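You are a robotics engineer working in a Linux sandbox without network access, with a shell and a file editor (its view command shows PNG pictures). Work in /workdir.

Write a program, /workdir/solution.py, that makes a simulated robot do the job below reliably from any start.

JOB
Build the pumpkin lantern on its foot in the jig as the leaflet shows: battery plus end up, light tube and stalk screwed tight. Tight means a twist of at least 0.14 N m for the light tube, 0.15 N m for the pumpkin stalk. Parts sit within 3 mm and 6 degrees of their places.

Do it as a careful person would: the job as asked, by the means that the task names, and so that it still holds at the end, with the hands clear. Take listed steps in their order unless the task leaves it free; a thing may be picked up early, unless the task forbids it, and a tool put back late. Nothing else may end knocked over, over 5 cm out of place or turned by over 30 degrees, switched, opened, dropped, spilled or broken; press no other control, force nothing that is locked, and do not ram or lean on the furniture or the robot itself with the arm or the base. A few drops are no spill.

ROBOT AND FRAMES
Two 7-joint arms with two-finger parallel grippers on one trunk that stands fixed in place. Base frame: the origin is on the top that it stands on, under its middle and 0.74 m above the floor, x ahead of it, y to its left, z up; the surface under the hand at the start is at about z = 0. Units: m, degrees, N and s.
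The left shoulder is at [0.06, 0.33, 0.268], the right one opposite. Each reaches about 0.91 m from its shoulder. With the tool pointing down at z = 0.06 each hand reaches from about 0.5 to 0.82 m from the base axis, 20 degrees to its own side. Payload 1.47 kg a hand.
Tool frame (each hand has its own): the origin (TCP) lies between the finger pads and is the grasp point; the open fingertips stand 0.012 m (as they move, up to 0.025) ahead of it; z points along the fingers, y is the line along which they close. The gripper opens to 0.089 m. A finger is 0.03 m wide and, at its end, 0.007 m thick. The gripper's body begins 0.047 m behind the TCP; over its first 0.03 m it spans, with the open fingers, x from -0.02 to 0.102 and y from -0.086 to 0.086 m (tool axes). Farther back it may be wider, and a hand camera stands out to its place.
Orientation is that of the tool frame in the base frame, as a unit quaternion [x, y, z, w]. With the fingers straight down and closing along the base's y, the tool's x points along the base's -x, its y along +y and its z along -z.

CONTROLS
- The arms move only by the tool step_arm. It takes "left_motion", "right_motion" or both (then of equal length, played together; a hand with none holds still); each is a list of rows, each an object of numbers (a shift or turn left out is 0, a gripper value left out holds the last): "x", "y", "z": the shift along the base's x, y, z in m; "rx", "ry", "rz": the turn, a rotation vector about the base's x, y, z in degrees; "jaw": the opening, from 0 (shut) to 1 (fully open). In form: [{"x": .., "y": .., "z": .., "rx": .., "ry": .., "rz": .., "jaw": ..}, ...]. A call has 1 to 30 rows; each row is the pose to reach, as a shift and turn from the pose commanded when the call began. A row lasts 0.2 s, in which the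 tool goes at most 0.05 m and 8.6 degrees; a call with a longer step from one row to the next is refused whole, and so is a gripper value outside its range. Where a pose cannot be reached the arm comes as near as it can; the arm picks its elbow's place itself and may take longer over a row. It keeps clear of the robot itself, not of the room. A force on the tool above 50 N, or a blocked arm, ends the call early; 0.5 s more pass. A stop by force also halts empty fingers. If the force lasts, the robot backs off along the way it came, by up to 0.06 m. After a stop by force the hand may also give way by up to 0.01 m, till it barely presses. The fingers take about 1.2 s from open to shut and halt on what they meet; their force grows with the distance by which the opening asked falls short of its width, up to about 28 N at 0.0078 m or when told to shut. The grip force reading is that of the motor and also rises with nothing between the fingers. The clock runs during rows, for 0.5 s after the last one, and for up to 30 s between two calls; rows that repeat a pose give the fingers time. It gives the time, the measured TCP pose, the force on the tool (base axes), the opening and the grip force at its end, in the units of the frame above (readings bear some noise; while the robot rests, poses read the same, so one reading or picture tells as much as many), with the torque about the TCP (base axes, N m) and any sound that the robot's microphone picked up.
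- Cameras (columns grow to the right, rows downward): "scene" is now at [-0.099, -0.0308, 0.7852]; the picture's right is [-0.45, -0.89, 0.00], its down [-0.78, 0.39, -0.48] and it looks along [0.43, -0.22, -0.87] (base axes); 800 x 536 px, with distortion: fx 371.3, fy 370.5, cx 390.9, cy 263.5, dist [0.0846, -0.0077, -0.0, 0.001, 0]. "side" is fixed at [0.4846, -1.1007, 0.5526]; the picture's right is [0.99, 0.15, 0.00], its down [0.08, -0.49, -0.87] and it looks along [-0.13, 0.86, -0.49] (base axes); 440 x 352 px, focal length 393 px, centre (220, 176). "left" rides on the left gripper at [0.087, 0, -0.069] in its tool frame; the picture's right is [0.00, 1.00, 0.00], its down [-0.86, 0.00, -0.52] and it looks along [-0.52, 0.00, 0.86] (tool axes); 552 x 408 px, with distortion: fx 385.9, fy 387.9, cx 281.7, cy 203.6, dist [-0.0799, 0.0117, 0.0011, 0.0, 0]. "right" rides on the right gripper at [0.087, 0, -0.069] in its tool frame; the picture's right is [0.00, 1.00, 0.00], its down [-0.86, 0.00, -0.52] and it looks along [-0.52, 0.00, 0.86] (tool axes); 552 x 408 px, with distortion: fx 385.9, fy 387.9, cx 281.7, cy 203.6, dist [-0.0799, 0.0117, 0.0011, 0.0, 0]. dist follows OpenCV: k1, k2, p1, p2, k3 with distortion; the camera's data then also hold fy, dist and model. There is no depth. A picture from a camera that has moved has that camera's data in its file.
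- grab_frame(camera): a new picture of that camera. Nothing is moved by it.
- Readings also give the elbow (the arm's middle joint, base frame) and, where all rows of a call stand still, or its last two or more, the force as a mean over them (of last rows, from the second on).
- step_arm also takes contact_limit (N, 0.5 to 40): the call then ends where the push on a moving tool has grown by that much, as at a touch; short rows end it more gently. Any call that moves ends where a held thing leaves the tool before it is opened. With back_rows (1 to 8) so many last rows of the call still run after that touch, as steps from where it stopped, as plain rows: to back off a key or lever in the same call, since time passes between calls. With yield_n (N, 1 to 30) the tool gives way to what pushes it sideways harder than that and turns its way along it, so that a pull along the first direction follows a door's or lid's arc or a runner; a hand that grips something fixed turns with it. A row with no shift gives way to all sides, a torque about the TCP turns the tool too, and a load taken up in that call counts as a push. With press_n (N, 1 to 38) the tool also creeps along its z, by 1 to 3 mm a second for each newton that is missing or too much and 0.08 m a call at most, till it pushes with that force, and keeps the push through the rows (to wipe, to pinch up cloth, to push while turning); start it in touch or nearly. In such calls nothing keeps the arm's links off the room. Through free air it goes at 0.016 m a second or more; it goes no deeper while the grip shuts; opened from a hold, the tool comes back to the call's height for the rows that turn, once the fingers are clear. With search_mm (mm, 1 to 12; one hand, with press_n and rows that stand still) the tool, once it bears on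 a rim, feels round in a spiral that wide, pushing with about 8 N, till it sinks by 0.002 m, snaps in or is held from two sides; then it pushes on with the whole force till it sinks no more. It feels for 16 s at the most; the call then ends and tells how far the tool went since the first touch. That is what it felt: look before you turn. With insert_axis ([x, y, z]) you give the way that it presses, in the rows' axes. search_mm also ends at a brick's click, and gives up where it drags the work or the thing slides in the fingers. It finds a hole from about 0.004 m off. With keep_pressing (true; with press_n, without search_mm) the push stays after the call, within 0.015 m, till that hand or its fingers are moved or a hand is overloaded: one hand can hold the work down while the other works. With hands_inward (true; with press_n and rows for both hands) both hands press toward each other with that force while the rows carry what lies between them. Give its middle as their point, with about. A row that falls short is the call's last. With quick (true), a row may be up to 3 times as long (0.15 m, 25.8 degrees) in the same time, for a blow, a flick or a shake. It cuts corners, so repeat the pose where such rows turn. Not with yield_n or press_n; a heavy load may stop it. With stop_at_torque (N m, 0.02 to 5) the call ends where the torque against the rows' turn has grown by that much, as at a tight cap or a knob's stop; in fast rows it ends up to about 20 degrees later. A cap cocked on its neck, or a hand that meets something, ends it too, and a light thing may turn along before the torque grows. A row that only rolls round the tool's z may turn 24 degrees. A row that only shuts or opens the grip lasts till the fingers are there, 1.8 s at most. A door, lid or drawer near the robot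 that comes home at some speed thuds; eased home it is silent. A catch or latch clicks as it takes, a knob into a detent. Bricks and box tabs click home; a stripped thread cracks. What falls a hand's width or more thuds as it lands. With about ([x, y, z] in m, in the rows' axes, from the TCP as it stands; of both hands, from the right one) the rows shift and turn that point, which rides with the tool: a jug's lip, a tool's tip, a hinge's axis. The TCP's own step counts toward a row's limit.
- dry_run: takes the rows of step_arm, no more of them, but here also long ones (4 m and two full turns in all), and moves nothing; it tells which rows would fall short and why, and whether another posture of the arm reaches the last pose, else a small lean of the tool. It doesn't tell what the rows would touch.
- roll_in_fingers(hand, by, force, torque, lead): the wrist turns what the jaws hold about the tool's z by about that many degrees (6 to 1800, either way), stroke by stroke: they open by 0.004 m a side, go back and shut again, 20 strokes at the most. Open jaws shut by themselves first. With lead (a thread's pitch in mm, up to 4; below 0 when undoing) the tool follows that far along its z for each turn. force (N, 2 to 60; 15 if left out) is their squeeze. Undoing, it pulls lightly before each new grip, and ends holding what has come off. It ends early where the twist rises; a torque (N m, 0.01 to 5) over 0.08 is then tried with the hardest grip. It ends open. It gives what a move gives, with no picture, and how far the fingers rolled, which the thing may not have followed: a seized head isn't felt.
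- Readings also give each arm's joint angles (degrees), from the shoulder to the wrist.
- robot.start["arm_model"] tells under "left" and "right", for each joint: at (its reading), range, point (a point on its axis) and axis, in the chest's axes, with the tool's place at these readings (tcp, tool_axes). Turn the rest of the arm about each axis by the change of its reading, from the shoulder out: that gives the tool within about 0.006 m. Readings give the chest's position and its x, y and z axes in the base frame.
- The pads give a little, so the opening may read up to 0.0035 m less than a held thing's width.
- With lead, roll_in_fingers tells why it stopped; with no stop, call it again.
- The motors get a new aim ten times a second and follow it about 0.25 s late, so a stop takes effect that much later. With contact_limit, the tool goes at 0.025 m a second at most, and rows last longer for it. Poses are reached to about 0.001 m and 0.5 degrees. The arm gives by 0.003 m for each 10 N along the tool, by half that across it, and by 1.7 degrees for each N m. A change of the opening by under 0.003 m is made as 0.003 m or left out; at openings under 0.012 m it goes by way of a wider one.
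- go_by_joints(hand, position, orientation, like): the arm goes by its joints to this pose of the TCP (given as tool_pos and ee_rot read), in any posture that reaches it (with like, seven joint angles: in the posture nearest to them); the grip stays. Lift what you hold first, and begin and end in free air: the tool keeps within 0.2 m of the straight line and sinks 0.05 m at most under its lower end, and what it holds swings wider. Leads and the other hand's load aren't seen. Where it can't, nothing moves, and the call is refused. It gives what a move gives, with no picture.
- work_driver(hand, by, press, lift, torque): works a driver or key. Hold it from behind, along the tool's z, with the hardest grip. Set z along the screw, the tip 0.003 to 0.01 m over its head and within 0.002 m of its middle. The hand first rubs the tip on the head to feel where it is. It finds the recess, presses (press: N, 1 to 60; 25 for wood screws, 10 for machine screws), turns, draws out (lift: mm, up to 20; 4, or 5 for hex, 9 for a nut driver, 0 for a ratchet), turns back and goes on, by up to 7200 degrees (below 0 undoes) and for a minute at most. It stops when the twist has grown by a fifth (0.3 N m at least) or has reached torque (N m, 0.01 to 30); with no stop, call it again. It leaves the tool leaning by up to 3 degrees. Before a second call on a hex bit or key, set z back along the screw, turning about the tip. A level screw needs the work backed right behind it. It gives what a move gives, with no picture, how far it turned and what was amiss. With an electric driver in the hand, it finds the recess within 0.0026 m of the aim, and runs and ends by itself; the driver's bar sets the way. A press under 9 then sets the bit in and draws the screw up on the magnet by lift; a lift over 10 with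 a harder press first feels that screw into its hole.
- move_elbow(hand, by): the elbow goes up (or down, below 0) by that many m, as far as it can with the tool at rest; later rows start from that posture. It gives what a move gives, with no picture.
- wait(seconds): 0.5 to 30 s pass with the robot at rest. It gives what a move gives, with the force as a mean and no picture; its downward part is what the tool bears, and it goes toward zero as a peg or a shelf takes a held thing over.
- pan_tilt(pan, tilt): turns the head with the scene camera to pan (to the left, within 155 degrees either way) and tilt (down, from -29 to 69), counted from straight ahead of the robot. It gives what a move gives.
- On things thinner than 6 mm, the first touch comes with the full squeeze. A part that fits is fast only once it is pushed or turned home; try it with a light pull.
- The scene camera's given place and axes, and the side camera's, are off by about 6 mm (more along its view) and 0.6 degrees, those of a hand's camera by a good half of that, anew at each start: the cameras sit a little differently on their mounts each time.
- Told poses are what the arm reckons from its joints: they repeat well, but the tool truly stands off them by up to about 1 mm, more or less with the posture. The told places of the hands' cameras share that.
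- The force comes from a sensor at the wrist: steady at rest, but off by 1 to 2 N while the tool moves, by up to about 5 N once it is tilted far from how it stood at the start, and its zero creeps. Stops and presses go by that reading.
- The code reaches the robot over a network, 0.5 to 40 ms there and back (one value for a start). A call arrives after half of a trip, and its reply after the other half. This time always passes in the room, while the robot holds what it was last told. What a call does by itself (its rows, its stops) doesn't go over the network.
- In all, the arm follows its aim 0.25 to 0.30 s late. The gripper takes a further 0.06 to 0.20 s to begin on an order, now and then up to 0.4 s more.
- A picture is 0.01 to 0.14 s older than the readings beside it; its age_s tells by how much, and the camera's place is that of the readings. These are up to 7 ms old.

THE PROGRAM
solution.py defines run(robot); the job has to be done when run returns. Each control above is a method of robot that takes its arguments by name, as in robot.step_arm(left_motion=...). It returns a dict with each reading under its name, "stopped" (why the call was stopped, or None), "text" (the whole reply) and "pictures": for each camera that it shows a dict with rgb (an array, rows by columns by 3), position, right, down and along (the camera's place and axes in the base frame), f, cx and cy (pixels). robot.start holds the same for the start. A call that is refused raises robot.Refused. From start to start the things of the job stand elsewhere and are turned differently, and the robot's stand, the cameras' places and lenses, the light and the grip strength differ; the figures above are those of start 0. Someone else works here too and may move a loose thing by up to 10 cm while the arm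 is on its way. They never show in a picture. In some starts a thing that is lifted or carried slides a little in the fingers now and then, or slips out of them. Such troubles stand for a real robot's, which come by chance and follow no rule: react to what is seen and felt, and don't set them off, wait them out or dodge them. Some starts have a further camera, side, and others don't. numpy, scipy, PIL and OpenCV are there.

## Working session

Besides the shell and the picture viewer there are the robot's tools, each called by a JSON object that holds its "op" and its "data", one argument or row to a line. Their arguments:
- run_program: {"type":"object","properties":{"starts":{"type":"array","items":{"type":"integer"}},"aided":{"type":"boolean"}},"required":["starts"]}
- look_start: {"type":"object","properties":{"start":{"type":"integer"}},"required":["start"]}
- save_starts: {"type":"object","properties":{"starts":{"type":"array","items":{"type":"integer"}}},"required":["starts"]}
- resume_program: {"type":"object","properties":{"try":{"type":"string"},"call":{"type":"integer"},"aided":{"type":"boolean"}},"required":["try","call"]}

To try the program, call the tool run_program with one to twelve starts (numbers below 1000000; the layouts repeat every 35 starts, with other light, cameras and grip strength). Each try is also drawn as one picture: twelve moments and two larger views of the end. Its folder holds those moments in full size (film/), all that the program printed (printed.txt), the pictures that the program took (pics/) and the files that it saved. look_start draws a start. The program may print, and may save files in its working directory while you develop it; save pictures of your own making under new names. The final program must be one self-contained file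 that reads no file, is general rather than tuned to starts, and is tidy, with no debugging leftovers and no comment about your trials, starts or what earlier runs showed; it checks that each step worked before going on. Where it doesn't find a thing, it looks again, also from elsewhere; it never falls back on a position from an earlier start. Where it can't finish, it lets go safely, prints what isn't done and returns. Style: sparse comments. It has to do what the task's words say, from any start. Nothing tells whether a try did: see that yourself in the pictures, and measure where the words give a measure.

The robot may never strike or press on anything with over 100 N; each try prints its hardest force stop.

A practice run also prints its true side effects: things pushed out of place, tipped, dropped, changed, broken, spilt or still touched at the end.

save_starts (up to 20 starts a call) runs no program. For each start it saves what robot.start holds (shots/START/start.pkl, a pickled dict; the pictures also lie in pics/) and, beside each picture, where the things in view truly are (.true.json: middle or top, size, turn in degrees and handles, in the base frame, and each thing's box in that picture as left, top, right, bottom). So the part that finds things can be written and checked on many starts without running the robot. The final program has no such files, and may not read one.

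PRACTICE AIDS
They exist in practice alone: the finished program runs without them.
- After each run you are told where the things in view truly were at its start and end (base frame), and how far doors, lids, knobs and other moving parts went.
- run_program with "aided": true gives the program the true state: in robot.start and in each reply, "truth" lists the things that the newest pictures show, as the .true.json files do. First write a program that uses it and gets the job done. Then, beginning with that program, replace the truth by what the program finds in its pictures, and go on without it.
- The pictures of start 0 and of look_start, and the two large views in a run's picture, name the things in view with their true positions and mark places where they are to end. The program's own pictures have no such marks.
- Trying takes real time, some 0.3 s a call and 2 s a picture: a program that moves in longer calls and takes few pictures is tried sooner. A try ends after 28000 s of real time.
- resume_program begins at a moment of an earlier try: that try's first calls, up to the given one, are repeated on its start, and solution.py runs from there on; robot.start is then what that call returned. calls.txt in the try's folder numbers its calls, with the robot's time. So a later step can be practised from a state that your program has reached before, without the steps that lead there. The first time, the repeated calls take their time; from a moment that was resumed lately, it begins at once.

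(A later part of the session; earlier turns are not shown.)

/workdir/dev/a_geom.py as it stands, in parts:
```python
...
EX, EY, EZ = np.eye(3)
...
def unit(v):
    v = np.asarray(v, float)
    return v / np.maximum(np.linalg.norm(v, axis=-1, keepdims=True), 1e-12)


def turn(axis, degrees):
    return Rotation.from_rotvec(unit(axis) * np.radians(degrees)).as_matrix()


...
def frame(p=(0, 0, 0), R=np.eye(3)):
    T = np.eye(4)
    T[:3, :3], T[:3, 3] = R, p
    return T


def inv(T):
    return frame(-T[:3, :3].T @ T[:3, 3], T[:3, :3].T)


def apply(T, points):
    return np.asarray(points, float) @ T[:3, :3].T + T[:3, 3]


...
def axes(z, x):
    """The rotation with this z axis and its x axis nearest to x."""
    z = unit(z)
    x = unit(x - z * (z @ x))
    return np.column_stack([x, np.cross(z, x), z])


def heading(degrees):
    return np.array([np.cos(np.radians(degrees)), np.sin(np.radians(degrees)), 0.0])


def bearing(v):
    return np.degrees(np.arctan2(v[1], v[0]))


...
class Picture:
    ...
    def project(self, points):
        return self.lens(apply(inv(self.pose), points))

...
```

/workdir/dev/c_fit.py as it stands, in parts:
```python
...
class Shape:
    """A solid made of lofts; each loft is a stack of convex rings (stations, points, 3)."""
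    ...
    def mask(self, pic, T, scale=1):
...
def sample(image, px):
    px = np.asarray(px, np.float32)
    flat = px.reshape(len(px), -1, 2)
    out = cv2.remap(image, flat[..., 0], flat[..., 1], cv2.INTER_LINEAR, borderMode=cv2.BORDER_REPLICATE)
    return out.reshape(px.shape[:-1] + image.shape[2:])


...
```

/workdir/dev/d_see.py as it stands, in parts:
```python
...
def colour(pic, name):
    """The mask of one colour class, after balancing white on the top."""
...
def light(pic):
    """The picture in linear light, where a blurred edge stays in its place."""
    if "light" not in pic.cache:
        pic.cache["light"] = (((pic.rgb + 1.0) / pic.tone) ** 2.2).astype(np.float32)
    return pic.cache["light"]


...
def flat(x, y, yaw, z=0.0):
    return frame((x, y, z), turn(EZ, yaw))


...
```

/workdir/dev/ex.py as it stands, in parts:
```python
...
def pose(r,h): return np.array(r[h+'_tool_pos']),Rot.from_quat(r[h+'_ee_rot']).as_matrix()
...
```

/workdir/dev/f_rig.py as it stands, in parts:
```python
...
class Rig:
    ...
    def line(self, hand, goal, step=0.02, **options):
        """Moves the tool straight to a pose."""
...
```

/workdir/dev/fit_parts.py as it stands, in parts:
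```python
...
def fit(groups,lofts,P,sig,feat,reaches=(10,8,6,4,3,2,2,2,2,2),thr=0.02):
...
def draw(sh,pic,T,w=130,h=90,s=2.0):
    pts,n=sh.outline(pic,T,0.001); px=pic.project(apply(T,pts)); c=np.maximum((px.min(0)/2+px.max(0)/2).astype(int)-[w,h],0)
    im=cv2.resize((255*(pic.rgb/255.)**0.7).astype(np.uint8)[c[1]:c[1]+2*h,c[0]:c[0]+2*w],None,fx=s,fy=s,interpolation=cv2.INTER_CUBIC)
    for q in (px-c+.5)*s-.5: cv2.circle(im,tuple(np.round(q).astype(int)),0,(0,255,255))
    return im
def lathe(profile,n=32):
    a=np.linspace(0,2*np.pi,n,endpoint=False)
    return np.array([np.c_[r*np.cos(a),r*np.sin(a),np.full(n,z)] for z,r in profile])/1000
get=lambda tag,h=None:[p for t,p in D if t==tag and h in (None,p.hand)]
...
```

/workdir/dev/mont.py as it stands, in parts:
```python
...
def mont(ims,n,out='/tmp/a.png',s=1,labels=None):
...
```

```bash
cd /workdir; cat solution.py; cat dev/fit_parts.py; cat dev/devkit.py dev/mont.py; nproc; free -g
```

```text
import sys; sys.path.insert(0,'/workdir/dev')
from f_rig import *
from devkit import *
def run(robot):
    t0=time.time()
    rig=Rig(robot); rig.floor=0.075
    tr=robot.start['truth']; L=[t for t in tr if t['name']=='lantern leaflet'][0]
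    T=flat(*L['centre'][:2],L['yaw']); rig.solids['leaflet']=apply(T,leaflet_points()); n=-T[:3,1]; rig.walls.append((n,n@T[:3,3]-0.1))
    out=[]
    rig.go('left',[frame((0.25,0.42,0.35),axes(-EZ,-EX))])
    def views(h,tag,c,V):
        for d,az,sl in V:
            i=rig.go(h,[rig.view_pose(h,np.array(c),d,az,sl)])
            if i is None: print('skip',tag,d,az,sl); continue
            out.append((tag,keep(rig.picture(h))))
    views('right','foot',(0.33,-0.1,0.02),[(0.2,0,10),(0.2,90,30),(0.3,-90,20),(0.2,180,20),(0.2,0,45),(0.35,45,10),(0.2,135,45),(0.2,-45,30),(0.26,60,55)])
    views('right','lobe',(0.136,-0.127,0.02),[(0.2,180,10),(0.3,140,20),(0.2,140,50),(0.2,200,45),(0.25,230,60),(0.25,160,68),(0.2,90,30),(0.35,180,30),(0.19,230,10)])
    views('right','tube',(0.573,-0.462,0.016),[(0.2,0,10),(0.3,70,20),(0.2,70,50),(0.2,-20,50),(0.25,-20,65),(0.2,-110,20),(0.25,20,60)])
    views('right','leaf',(0.379,-0.43,0.004),[(0.2,0,10),(0.2,90,30),(0.2,-90,30),(0.2,0,50),(0.19,180,10)])
    views('right','stalk',(0.463,-0.127,0.016),[(0.2,0,10),(0.2,90,30),(0.2,60,55),(0.2,0,50),(0.22,40,68)])
    rig.go('right',[frame((0.25,-0.42,0.35),axes(-EZ,-EX))])
    views('left','foot',(0.33,-0.1,0.02),[(0.2,0,10),(0.2,-90,30),(0.3,90,20),(0.2,180,20),(0.2,0,45),(0.35,-45,10),(0.2,-135,45),(0.2,45,30),(0.26,-60,55)])
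    views('left','lobe',(0.436,0.193,0.02),[(0.2,0,10),(0.3,-44,20),(0.2,-44,50),(0.2,46,45),(0.25,46,60),(0.25,-44,68),(0.2,136,30),(0.35,0,30),(0.22,0,65),(0.22,-90,65)])
    views('left','crown',(0.478,0.306,0.012),[(0.2,0,10),(0.2,90,30),(0.2,-90,40),(0.2,0,50),(0.25,0,68)])
    views('left','battery',(0.286,0.168,0.025),[(0.2,0,10),(0.2,90,30),(0.2,-90,40),(0.2,0,50),(0.25,-45,65),(0.2,180,30)])
    pickle.dump(out,open('shots.pkl','wb')); print(time.time()-t0)
import sys; sys.path.insert(0,'/workdir/dev')
from t_cal import *
MO={}; OFF={}
for h in HANDS:
    pics,F,M=calib(h,None,False); MO[h]=M; OFF[h]=F[:3,3]-[0.33,-0.1,0]
for t,p in D: p.pose=p.told@MO[p.hand]
def fit(groups,lofts,P,sig,feat,reaches=(10,8,6,4,3,2,2,2,2,2),thr=0.02):
    P=np.array(P,float); P0=P.copy(); Ts=[g[1] for g in groups]; ng=len(groups)
    for it,reach in enumerate(reaches):
        sh=Shape(lofts(P)); obs=[]
        for gi,(pics,_,_) in enumerate(groups):
            for pic in pics:
                pts,n=sh.outline(pic,Ts[gi]); px=pic.project(apply(Ts[gi],pts))
                o,st=find_edges(feat(pic),px,n,reach); k=(st>thr)&(sample(pic.hidden,px)==0)
                obs.append((gi,pic,sh.edges[sh.used[0][k]],sh.used[1][k],n[k],(px+o[:,None]*n)[k]))
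        def res(x):
            V=np.vstack([l.reshape(-1,3) for l in lofts(P+x[6*ng:]*1000)])
            return np.concatenate([((pic.project(apply(Ts[gi]@twist(x[6*gi:6*gi+6]),V[e[:,0]]*(1-s)+V[e[:,1]]*s))-m)*n).sum(1) for gi,pic,e,s,n,m in obs])
        x,r,H=solve(res,np.r_[np.concatenate([g[2] for g in groups]),np.array(sig)/1000*(0.01 if it<2 else 1)],np.r_[np.zeros(6*ng),(P-P0)/1000],max(0.4,reach/3))
        Ts=[T@twist(x[6*i:6*i+6]) for i,T in enumerate(Ts)]; P=P+x[6*ng:]*1000
    print(len(r),'median',np.median(abs(r)).round(3),'P',P)
    return P,Ts,Shape(lofts(P))
def draw(sh,pic,T,w=130,h=90,s=2.0):
    pts,n=sh.outline(pic,T,0.001); px=pic.project(apply(T,pts)); c=np.maximum((px.min(0)/2+px.max(0)/2).astype(int)-[w,h],0)
    im=cv2.resize((255*(pic.rgb/255.)**0.7).astype(np.uint8)[c[1]:c[1]+2*h,c[0]:c[0]+2*w],None,fx=s,fy=s,interpolation=cv2.INTER_CUBIC)
    for q in (px-c+.5)*s-.5: cv2.circle(im,tuple(np.round(q).astype(int)),0,(0,255,255))
    return im
def lathe(profile,n=32):
    a=np.linspace(0,2*np.pi,n,endpoint=False)
    return np.array([np.c_[r*np.cos(a),r*np.sin(a),np.full(n,z)] for z,r in profile])/1000
get=lambda tag,h=None:[p for t,p in D if t==tag and h in (None,p.hand)]
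free=[.01]*3+[.2]*3; up=[.01,.01,3e-4,1e-3,1e-3,1e-4]
gam=lambda pic:light(pic)**0.6
if __name__=='__main__':
    K=np.array([0,0.35,0.62,0.84,1.0])
    def lobe(p):
        u=np.linspace(-1,1,25); u=0.5*u+0.5*np.sin(u*np.pi/2); KK=np.r_[-K[:0:-1],K]
        xc,ao,ai,w=[CubicSpline(KK,np.r_[p[1+5*i:6+5*i][:0:-1],p[1+5*i:6+5*i]])(u)[:,None] for i in range(4)]
        ph=np.linspace(0,2*np.pi,32,endpoint=False); c,s=np.cos(ph),np.sin(ph)
        x=xc+np.where(c>0,ao,ai)*c; body=np.stack([x,w*s,np.broadcast_to(p[0]*u[:,None],x.shape)],-1)
        l,t,ww,c0,c1=p[21:26]
        ring=lambda z,i:[[a*(t/2-i),b*(ww/2-i),z] for a,b in ((1,-1),(1,1),(-1,1),(-1,-1))]
        top=np.array([ring(p[0],0),ring(p[0]+l-c1,0),ring(p[0]+l,c0)])
        return [body/1000,top/1000,top[::-1]*[1,1,-1]/1000]
    P=[43, 26,23,17,9,0.5, 8,7.5,7,6,5, 8,8,8,7,5, 30,28,23,18,11.5, 13,8,12,1.4,2]
    G=[]
    for h,c,yaw in (('right',(0.136,-0.127,0.019),-130),('left',(0.436,0.193,0.019),-134)):
        best=None
        for sg in (1,-1):
            R=axes(heading(yaw)*np.cos(.19)+sg*EZ*np.sin(.19),-EZ); T=frame(np.array(c)+OFF[h]-R@[0.0145,0,0],R)
            sc=sum((Shape(lobe(np.array(P))).mask(p,T)*(2*colour(p,'orange')-1)).sum() for p in get('lobe',h))
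            if best is None or sc>best[0]: best=(sc,T)
        G.append((get('lobe',h),best[1],free))
    def chroma(pic):
        f=light(pic); return (f[...,0]-1.3*f[...,1])/(f.sum(2)+0.25)*2
    def mix(pic):
        f=light(pic)**0.6; return np.dstack([f,chroma(pic)*1.5])
    for feat in (chroma,light,gam,mix):
        PP,Ts,sh=fit(G,lobe,P,[3]+[4]*20+[2,1,1,.5,.7],feat); V=sh.vertices
        print((V.max(0)-V.min(0))*1000,[(apply(T,(V.min(0)+V.max(0))/2)*1000).round(1) for T in Ts],[apply(T,V)[:,2].min()*1000 for T in Ts])
    L=get('lobe','left'); mont([draw(sh,L[i],Ts[1]) for i in (0,2,3,4,7,8)],3)
import pickle,time,json
import numpy as np
np.set_printoptions(precision=2,suppress=True,linewidth=170)
def keep(pic):
    d=dict(pic.__dict__); d['cache']={}; return d
def restore(Picture,d):
    p=Picture.__new__(Picture); p.__dict__.update(d); p.cache={}; return p
import cv2,numpy as np,pickle,sys
def mont(ims,n,out='/tmp/a.png',s=1,labels=None):
    ims=[np.ascontiguousarray(i) for i in ims]
    if s!=1: ims=[cv2.resize(i,None,fx=s,fy=s,interpolation=cv2.INTER_CUBIC if s>1 else cv2.INTER_AREA) for i in ims]
    h=max(i.shape[0] for i in ims); w=max(i.shape[1] for i in ims)
    o=np.zeros((h*((len(ims)+n-1)//n),w*n,3),np.uint8)
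    for k,i in enumerate(ims):
        if i.ndim==2: i=np.dstack([i]*3)
        if labels: cv2.putText(i,str(labels[k]),(3,14),0,0.45,(255,255,0),1,cv2.LINE_AA)
        o[k//n*h:k//n*h+i.shape[0],k%n*w:k%n*w+i.shape[1]]=i
    cv2.imwrite(out,o[...,::-1])
2
               total        used        free      shared  buff/cache   available
Mem:               3           0           3           0           0           3
Swap:              0           0           0
```

View /workdir/start0/pics/000_scene.png

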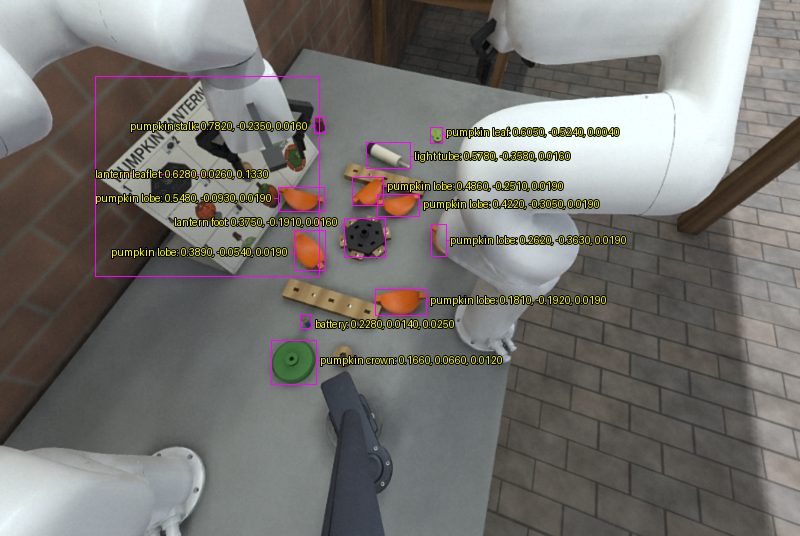

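```bash
cd /workdir; cat dev/t_cal.py; cat tab2.py; ls runs/009_start13 runs/005_start2 | head -50; ls shots/0 shots/0/pics; python -c "
import json;print(json.dumps(json.load(open('shots/0/pics/000_scene.true.json')),indent=None)[:3500])"
```

```text
import sys; sys.path.insert(0,'/workdir/dev')
from f_rig import *
from devkit import *
from mont import *
D=[(t,restore(Picture,d)) for t,d in pickle.load(open('/workdir/runs/009_start13/shots.pkl','rb'))]
def calib(h,sel=None,v=True):
    pics=[p for t,p in D if t=='foot' and p.hand==h]
    if sel: pics=[pics[i] for i in sel]
    for p in pics: p.pose=p.told
    F,sc=find_foot(pics[0],(0.33,-0.1),0.04)
    F,M,q=fit_foot(pics,F,np.eye(4),(12,10,8,6,4,2.5,1.5,1.5))
    if v: print(h,sel,'foot',F[:3,3]*1000,wrap(bearing(F[:3,0]),60).round(2),'mount',M[:3,3]*1000,np.degrees(rotvec(M[:3,:3])),q.round(2))
    return pics,F,M
if __name__=='__main__':
  ims=[]
  for h in HANDS:
    for sel in ([0,1,2,3],[0,4,6,7],[0,1,3,4,7],None): pics,F,M=calib(h,sel)
    for p in pics:
        F1,_,q=fit_foot([p],F,None,(2.5,1.5,1.5)); print('   ',(F1[:3,3]-F[:3,3])*1000,q.round(2),p.tone,end='')
    print()
  for p in [pics[i] for i in (0,1,4)]:
    pts,px,n=foot_edges(p,F); c=p.project(F[:3,3][None]+[0,0,.018])[0].astype(int)-110
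    im=cv2.resize((255*(p.rgb/255.)**0.6).astype(np.uint8)[c[1]:c[1]+220,c[0]:c[0]+220],None,fx=2.3,fy=2.3,interpolation=cv2.INTER_CUBIC)
    for q in (px-c+.5)*2.3-.5: cv2.circle(im,tuple(np.round(q).astype(int)),1,(0,255,255),-1)
    ims.append(im)
  mont(ims,3)
import json,glob,pickle,sys
for s in range(35):
    th={}
    for f in glob.glob(f'shots/{s}/pics/*.true.json'):
        for t in json.load(open(f))['things']:
            th[(t['name'],tuple(t['centre']))]=t
    d=pickle.load(open(f'shots/{s}/start.pkl','rb'))
    o=f"{s} n={len(th)} {'S' if 'side' in d['pictures'] else '-'} "
    for k in sorted(th):
        t=th[k]; n=t['name']
        if n=='lantern foot': o+=f"foot{t['centre'][:2]}{t['yaw']:.0f} "
        if n=='battery' and t['tilt']!=0: o+=f"bat tilt{t['tilt']} z{t['centre'][2]} "
        if n=='light tube' and (t['tilt']!=90 or t['centre'][2]!=0.016): o+=f"tube tilt{t['tilt']} z{t['centre'][2]} "
        if n in('pumpkin crown','pumpkin leaf','pumpkin stalk') and (t['tilt']!=0 or t['foot_top_z'][0]>0.002): o+=f"{n[8:]} tilt{t['tilt']} z{t['centre'][2]} "
        if n=='pumpkin lobe' and (t['tilt'] not in (79,101) or t['centre'][2]!=0.019): o+=f"L({t['tilt']},{t['centre'][2]}) "
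    print(o)
runs/005_start2:
calls.txt
film
film.png
pics
printed.txt
shots.pkl
solution.py

runs/009_start13:
calls.txt
film
film.png
pics
printed.txt
shots.pkl
solution.py
shots/0:
pics
start.pkl

shots/0/pics:
000_left.json
000_left.png
000_left.true.json
000_right.json
000_right.png
000_right.true.json
000_scene.json
000_scene.png
000_scene.true.json
000_side.json
000_side.png
000_side.true.json
{"time_s": 0.0, "things": [{"name": "battery", "centre": [0.228, 0.014, 0.025], "size": [0.014, 0.014, 0.05], "yaw": -60.0, "tilt": 0, "foot_top_z": [0.0, 0.051], "box": [300, 314, 311, 328]}, {"name": "pumpkin lobe", "centre": [0.181, -0.192, 0.019], "size": [0.039, 0.06, 0.112], "yaw": -117.0, "tilt": 79, "foot_top_z": [-0.01, 0.049], "box": [375, 289, 426, 315]}, {"name": "pumpkin lobe", "centre": [0.262, -0.363, 0.019], "size": [0.039, 0.06, 0.112], "yaw": 27.0, "tilt": 79, "foot_top_z": [-0.01, 0.049], "box": [431, 224, 446, 256]}, {"name": "pumpkin lobe", "centre": [0.389, -0.054, 0.019], "size": [0.039, 0.06, 0.112], "yaw": 11.0, "tilt": 79, "foot_top_z": [-0.01, 0.049], "box": [294, 230, 325, 270]}, {"name": "pumpkin lobe", "centre": [0.422, -0.305, 0.019], "size": [0.039, 0.06, 0.112], "yaw": 82.0, "tilt": 79, "foot_top_z": [-0.01, 0.049], "box": [377, 194, 419, 216]}, {"name": "pumpkin lobe", "centre": [0.486, -0.251, 0.019], "size": [0.039, 0.06, 0.112], "yaw": 116.0, "tilt": 83, "foot_top_z": [-0.007, 0.046], "box": [352, 177, 383, 205]}, {"name": "pumpkin lobe", "centre": [0.548, -0.093, 0.019], "size": [0.039, 0.06, 0.112], "yaw": 54.0, "tilt": 101, "foot_top_z": [-0.01, 0.049], "box": [278, 187, 324, 211]}, {"name": "pumpkin crown", "centre": [0.166, 0.066, 0.012], "size": [0.088, 0.087, 0.024], "yaw": 125.0, "tilt": 0, "foot_top_z": [0.0, 0.025], "box": [271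, 340, 316, 384]}, {"name": "pumpkin leaf", "centre": [0.605, -0.524, 0.004], "size": [0.063, 0.032, 0.008], "yaw": -19.0, "tilt": 0, "foot_top_z": [0.0, 0.008], "box": [430, 127, 442, 143]}, {"name": "light tube", "centre": [0.578, -0.358, 0.016], "size": [0.033, 0.032, 0.133], "yaw": -61.0, "tilt": 90, "foot_top_z": [0.0, 0.032], "box": [366, 142, 410, 168]}, {"name": "pumpkin stalk", "centre": [0.782, -0.235, 0.016], "size": [0.027, 0.027, 0.032], "yaw": -160.0, "tilt": 0, "foot_top_z": [0.0, 0.032], "box": [314, 117, 325, 133]}, {"name": "lantern foot", "centre": [0.375, -0.191, 0.016], "size": [0.092, 0.106, 0.032], "yaw": -45.0, "tilt": 0, "foot_top_z": [0.0, 0.032], "box": [344, 218, 385, 257]}, {"name": "lantern leaflet", "centre": [0.628, 0.026, 0.133], "size": [0.42, 0.193, 0.265], "yaw": -49.0, "tilt": 0, "foot_top_z": [0.0, 0.265], "box": [95, 76, 319, 276]}]}
```

```bash
cd /workdir/dev; cat > v_parts.py <<'E'
from fit_parts import *
C={'tube':(0.573,-0.462,0.016),'leaf':(0.379,-0.43,0.004),'stalk':(0.463,-0.127,0.016),'crown':(0.478,0.306,0.012),'battery':(0.286,0.168,0.025)}
ims=[]
for tag,idx,w in (('tube',(0,2,3,4),140),('crown',(0,2,3,4),120),('leaf',(0,1,2,3),80),('stalk',(0,1,3,4),55),('battery',(0,1,3,4),60)):
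    ps=get(tag)
    for i in idx:
        p=ps[min(i,len(ps)-1)]; c=p.project(np.array([C[tag]]))[0].astype(int); h=int(w*0.75)
        im=p.rgb[max(c[1]-h,0):c[1]+h,max(c[0]-w,0):c[0]+w]
        ims.append(cv2.resize((255*(im/255.)**0.75).astype(np.uint8),(400,300),interpolation=cv2.INTER_CUBIC))
mont(ims,4)
E
python v_parts.py
```

```text
(no output)
```

View /tmp/a.png

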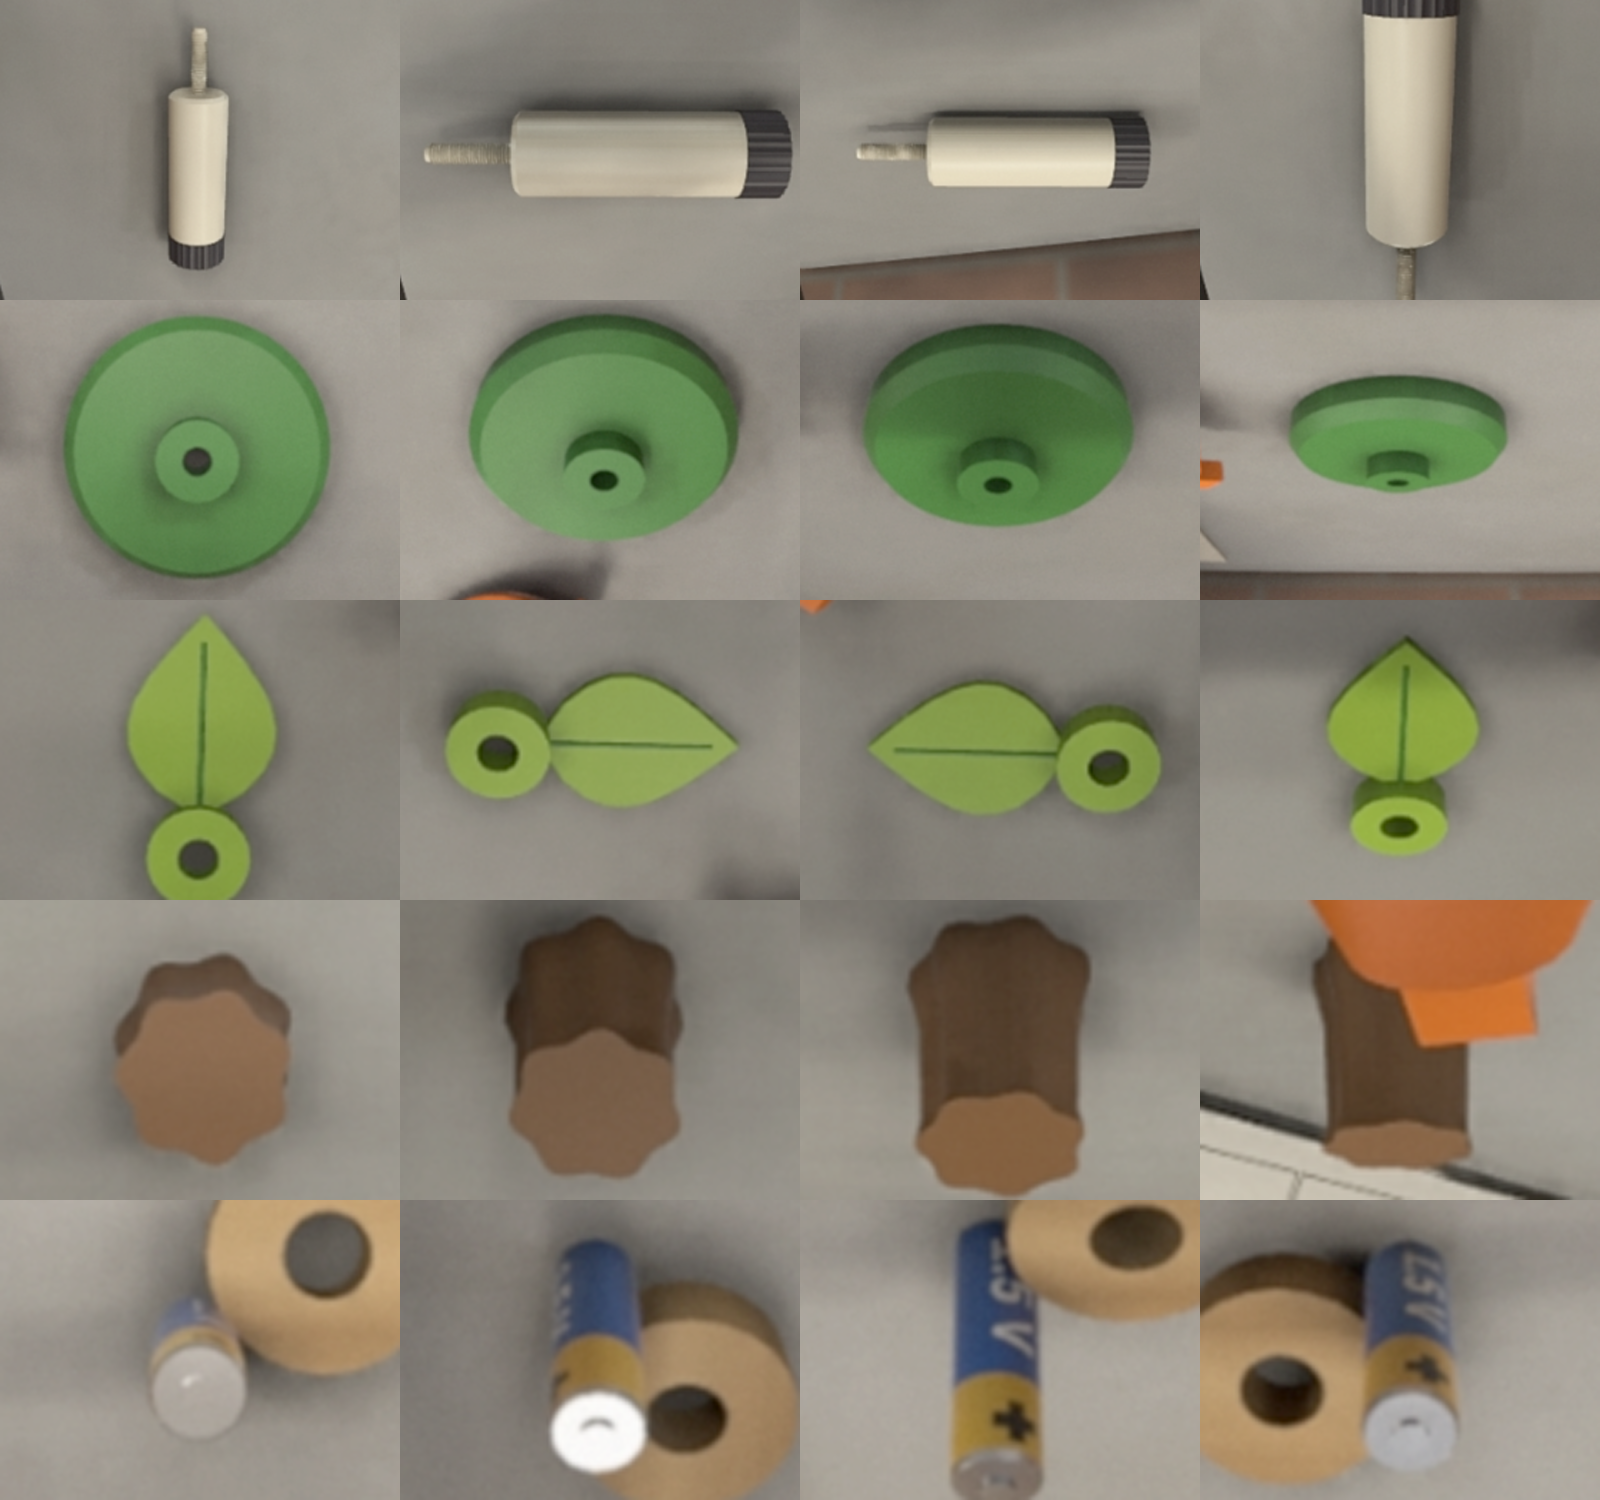

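```bash
cd /workdir/dev; cat > fit_rest.py <<'E'
from fit_parts import *
ims=[]
def chroma(pic,k):
    f=light(pic); return np.dstack([f**0.6, 1.5*(f@np.array(k,np.float32))/(f.sum(2)+0.25)*2])
# tube
tube=lambda p:[lathe([(0,p[0]-0.5),(0.5,p[0]),(p[1],p[0]),(p[1]+0.01,p[2]),(p[3]-p[4],p[2]),(p[3],p[2]-p[4]),(p[3]+0.01,p[5]),(p[6]-0.7,p[5]),(p[6],p[5]-0.7)])]
ps=get('tube'); best=None
for sg in (1,-1):
    a=sg*heading(-21+90); T=frame(np.array([0.573,-0.462,0.016])+OFF['right']-a*0.0665,axes(a,EZ))
    sc=sum((Shape(tube([16.3,16,16,100,2,4,133])).mask(p,T)*(2*colour(p,'cream')-1)).sum() for p in ps)
    if best is None or sc>best[0]: best=(sc,T)
P,Ts,sh=fit([(ps,best[1],[.01]*3+[.2,.2,1e-4])],tube,[16.3,16,16,100,2,4,133],[1,0.01,1,4,1,.5,2],gam); print(Ts[0][:3,3]*1000,Ts[0][:3,2]); ims+=[draw(sh,ps[i],Ts[0]) for i in (0,2,3)]
# nut end
for p in ps:
    z=np.arange(5,30,0.25)/1000; T=Ts[0]; e=apply(inv(T),p.pose[:3,3]); d=unit([e[0],e[1],0])
    v=sample(light(p)[...,1],p.project(apply(T,d*0.016+z[:,None]*EZ))); print(z[np.argmax(np.diff(v))]*1000+.125,end=' ')
print()
crown=lambda p:[lathe([(0,p[0]),(p[1],p[0]),(p[2],p[3]),(p[2]+0.01,p[4]),(p[5],p[4])],48)]
ps=get('crown'); T=flat(*(np.array([0.478,0.306])+OFF['left'][:2]),0)
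P,Ts,sh=fit([(ps,T,up)],crown,[44,10,14,40,13,24.5],[1,3,3,2,1,1],lambda p:chroma(p,[-.6,1.2,-.6])); print(Ts[0][:3,3]*1000); ims+=[draw(sh,ps[i],Ts[0]) for i in (0,3,4)]
def leaf(p):
    xs=np.array([0,0.06,0.15,0.3,0.45,0.6,0.8,1])*(p[3]-p[2])+p[2]; w=np.r_[p[5:12],0.2]
    o=np.r_[np.c_[xs,-w],np.c_[xs,w][::-1]]
    return [lathe([(0,p[0]),(p[1],p[0])]),np.array([np.c_[o,np.full(len(o),z)] for z in (0,p[4])])/1000]
ps=get('leaf'); T=flat(*(np.array([0.379,-0.43])+OFF['right'][:2]-heading(178)[:2]*0.0205),178)
P,Ts,sh=fit([(ps,T,[.01,.01,3e-4,1e-3,1e-3,.1])],leaf,[11,8,10,52,2, 4,9,13,15.8,15.5,13,7.5],[1,.5,0.01,2,1]+[2]*7,lambda p:chroma(p,[0,1,-1.3])); print(Ts[0][:3,3]*1000); ims+=[draw(sh,ps[i],Ts[0],65,45,4) for i in (0,1,3)]
def stalk(p):
    a=np.linspace(0,2*np.pi,42,endpoint=False); k=1+p[6]/100*np.cos(7*a)
    return [np.array([np.c_[r*k*np.cos(a),r*k*np.sin(a),np.full(42,z)] for z,r in zip((0,3,8,16,24,p[7]),p[:6])])/1000]
ps=get('stalk')[:4]
best=None
for yaw in range(0,51,10):
  T=flat(*(np.array([0.463,-0.127])+OFF['right'][:2]),yaw)
  P,Ts,sh=fit([(ps,T,[.01,.01,3e-4,1e-3,1e-3,.3])],stalk,[13,12.5,11.5,11,10.7,10.5,4,32],[1.5]*6+[3,1],lambda p:chroma(p,[1,0,-1])); print(Ts[0][:3,3]*1000,bearing(Ts[0][:3,0]))
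  if best is None or P[6]>best[0][6]: best=(P,Ts,sh)
P,Ts,sh=best
ims+=[draw(sh,ps[i],Ts[0],65,45,4) for i in (0,1,3)]
bat=lambda p:[lathe([(0,p[0]),(p[1],p[0]),(p[1]+.01,2.7),(50.5,2.7)])]
ps=get('battery'); T=flat(*(np.array([0.286,0.168])+OFF['left'][:2]),0)
P,Ts,sh=fit([(ps,T,up)],bat,[7,49],[1,1],gam); print(Ts[0][:3,3]*1000); ims+=[draw(sh,ps[i],Ts[0],65,45,4) for i in (0,1,3)]
for p in ps:
    z=np.arange(20,46,0.25)/1000; T=Ts[0]; e=apply(inv(T),p.pose[:3,3]); d=unit([e[0],e[1],0])
    v=sample(light(p)[...,0]-light(p)[...,2],p.project(apply(T,d*0.007+z[:,None]*EZ))); print(z[np.argmax(np.diff(v))]*1000+.125,end=' ')
mont(ims,3,s=0.9)
E
python fit_rest.py
```

```text
1209 median 0.313 P [ 16.83  16.    16.02  99.44   2.14   3.83 132.78]
[ 598.64 -400.73   15.43] [-0.36 -0.93  0.  ]
15.375 16.125 15.375 16.375 16.125 16.625 
790 median 0.257 P [43.52  8.01 14.41 38.57 12.91 24.11]
[479.07 304.74   0.27]
433 median 0.341 P [11.08  7.68 10.   51.56  2.09  3.13  8.01 12.26 15.77 16.19 13.85  8.06]
[ 401.26 -431.47    0.28]
288 median 0.127 P [13.54 13.48 12.14 11.25 10.96 11.42  6.48 31.95]
[ 464.07 -127.12   -0.14] 9.040529312264223
288 median 0.131 P [13.54 13.48 12.15 11.25 10.96 11.43  6.45 31.95]
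[ 464.07 -127.12   -0.14] 9.036450919493214
286 median 0.137 P [13.55 13.48 12.15 11.25 10.97 11.42  6.43 31.95]
[ 464.07 -127.12   -0.14] 9.026415090536034
288 median 0.135 P [13.53 13.47 12.15 11.25 10.96 11.43  6.49 31.95]
[ 464.07 -127.12   -0.15] 9.039025695951485
288 median 0.129 P [13.53 13.47 12.15 11.24 10.96 11.42  6.5  31.96]
[ 464.07 -127.12   -0.15] 60.4576383614706
288 median 0.137 P [13.53 13.47 12.15 11.24 10.96 11.42  6.49 31.96]
[ 464.07 -127.12   -0.14] 60.44415435020797
405 median 0.368 P [ 6.89 47.98]
[287.08 167.05   0.63]
33.125 32.875 32.875 33.125 33.125 
```

View /tmp/a.png

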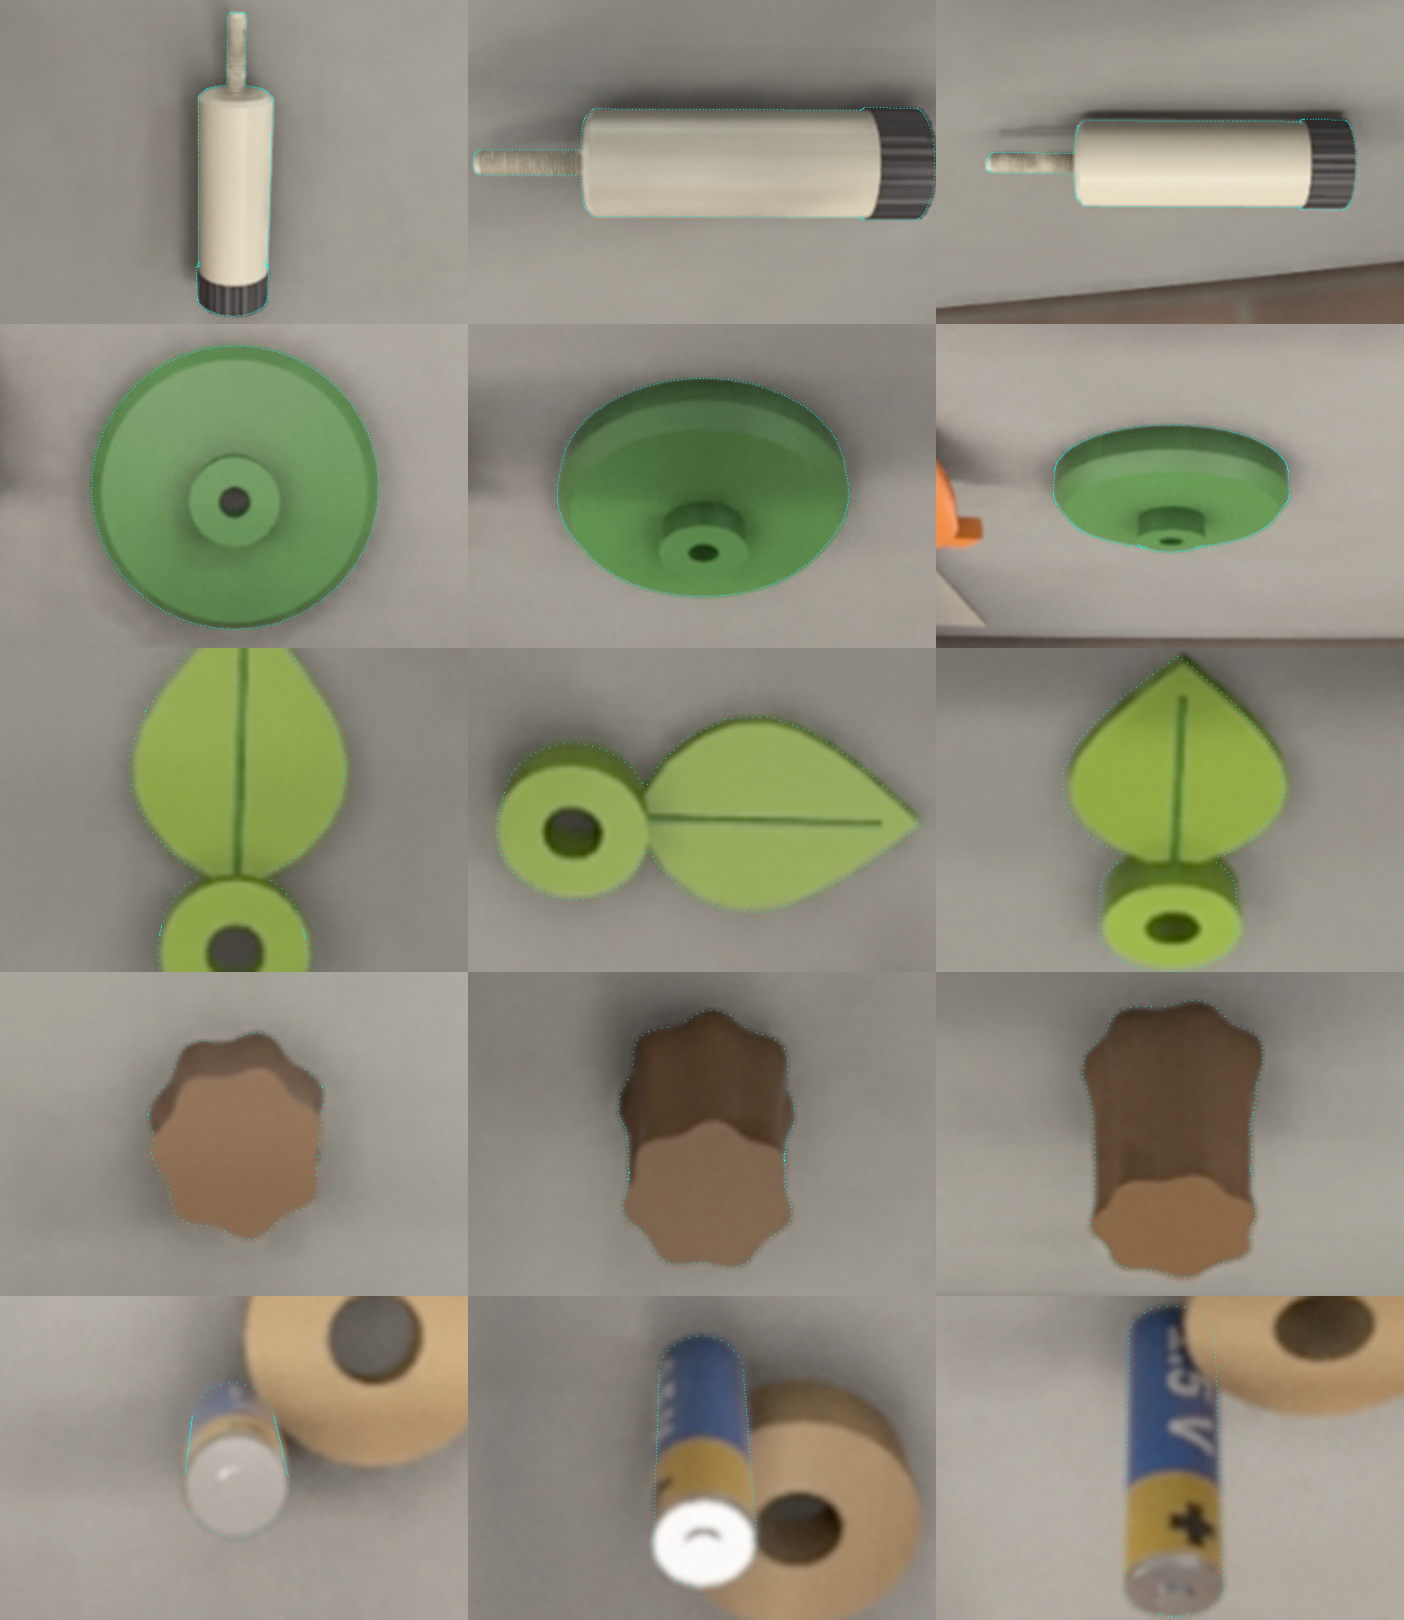

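```bash
cd /workdir/dev; cat > truth.py <<'E'
import json,glob
def truth(s):
    th={}
    for f in glob.glob(f'/workdir/shots/{s}/pics/*.true.json'):
        for t in json.load(open(f))['things']: th[(t['name'],tuple(t['centre']))]=t
    return list(th.values())
E
cat > v_dist.py <<'E'
from a_geom import *
from truth import truth
im=np.full((800,1700,3),255,np.uint8)
col={'battery':(255,0,0),'pumpkin lobe':(0,140,255),'light tube':(120,120,120),'pumpkin crown':(0,128,0),'pumpkin leaf':(0,255,120),'pumpkin stalk':(20,60,110),'lantern foot':(0,0,0),'lantern leaflet':(255,0,255)}
for s in range(35):
    th=truth(s); L=[t for t in th if t['name']=='lantern leaflet'][0]; T=frame(L['centre'],turn(EZ,L['yaw']))
    for t in th:
        p=np.array(t['centre']); cv2.circle(im,(int(430-p[1]*550),int(700-p[0]*550)),3,col[t['name']],-1)
        p=apply(inv(T),p); cv2.circle(im,(int(1280+p[0]*550),int(200-p[1]*550)),3,col[t['name']],-1)
    if len(th)<13: print(s,len(th),end='; ')
for y in (-.33,0,.33): cv2.circle(im,(int(430-y*550),int(700-(0.06 if y else 0)*550)),33,(0,0,0))
for k in range(-7,8): cv2.line(im,(430+55*k,0),(430+55*k,800),(220,220,220)); cv2.line(im,(1280+55*k,0),(1280+55*k,800),(220,220,220))
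for k in range(-1,12): cv2.line(im,(0,700-55*k),(850,700-55*k),(220,220,220)); cv2.line(im,(880,90+55*k),(1700,90+55*k),(220,220,220))
cv2.rectangle(im,(1280-115,200-53),(1280+115,200+53),(0,0,0))
cv2.imwrite('/tmp/a.png',im)
E
python v_dist.py
```

```text
(no output)
```

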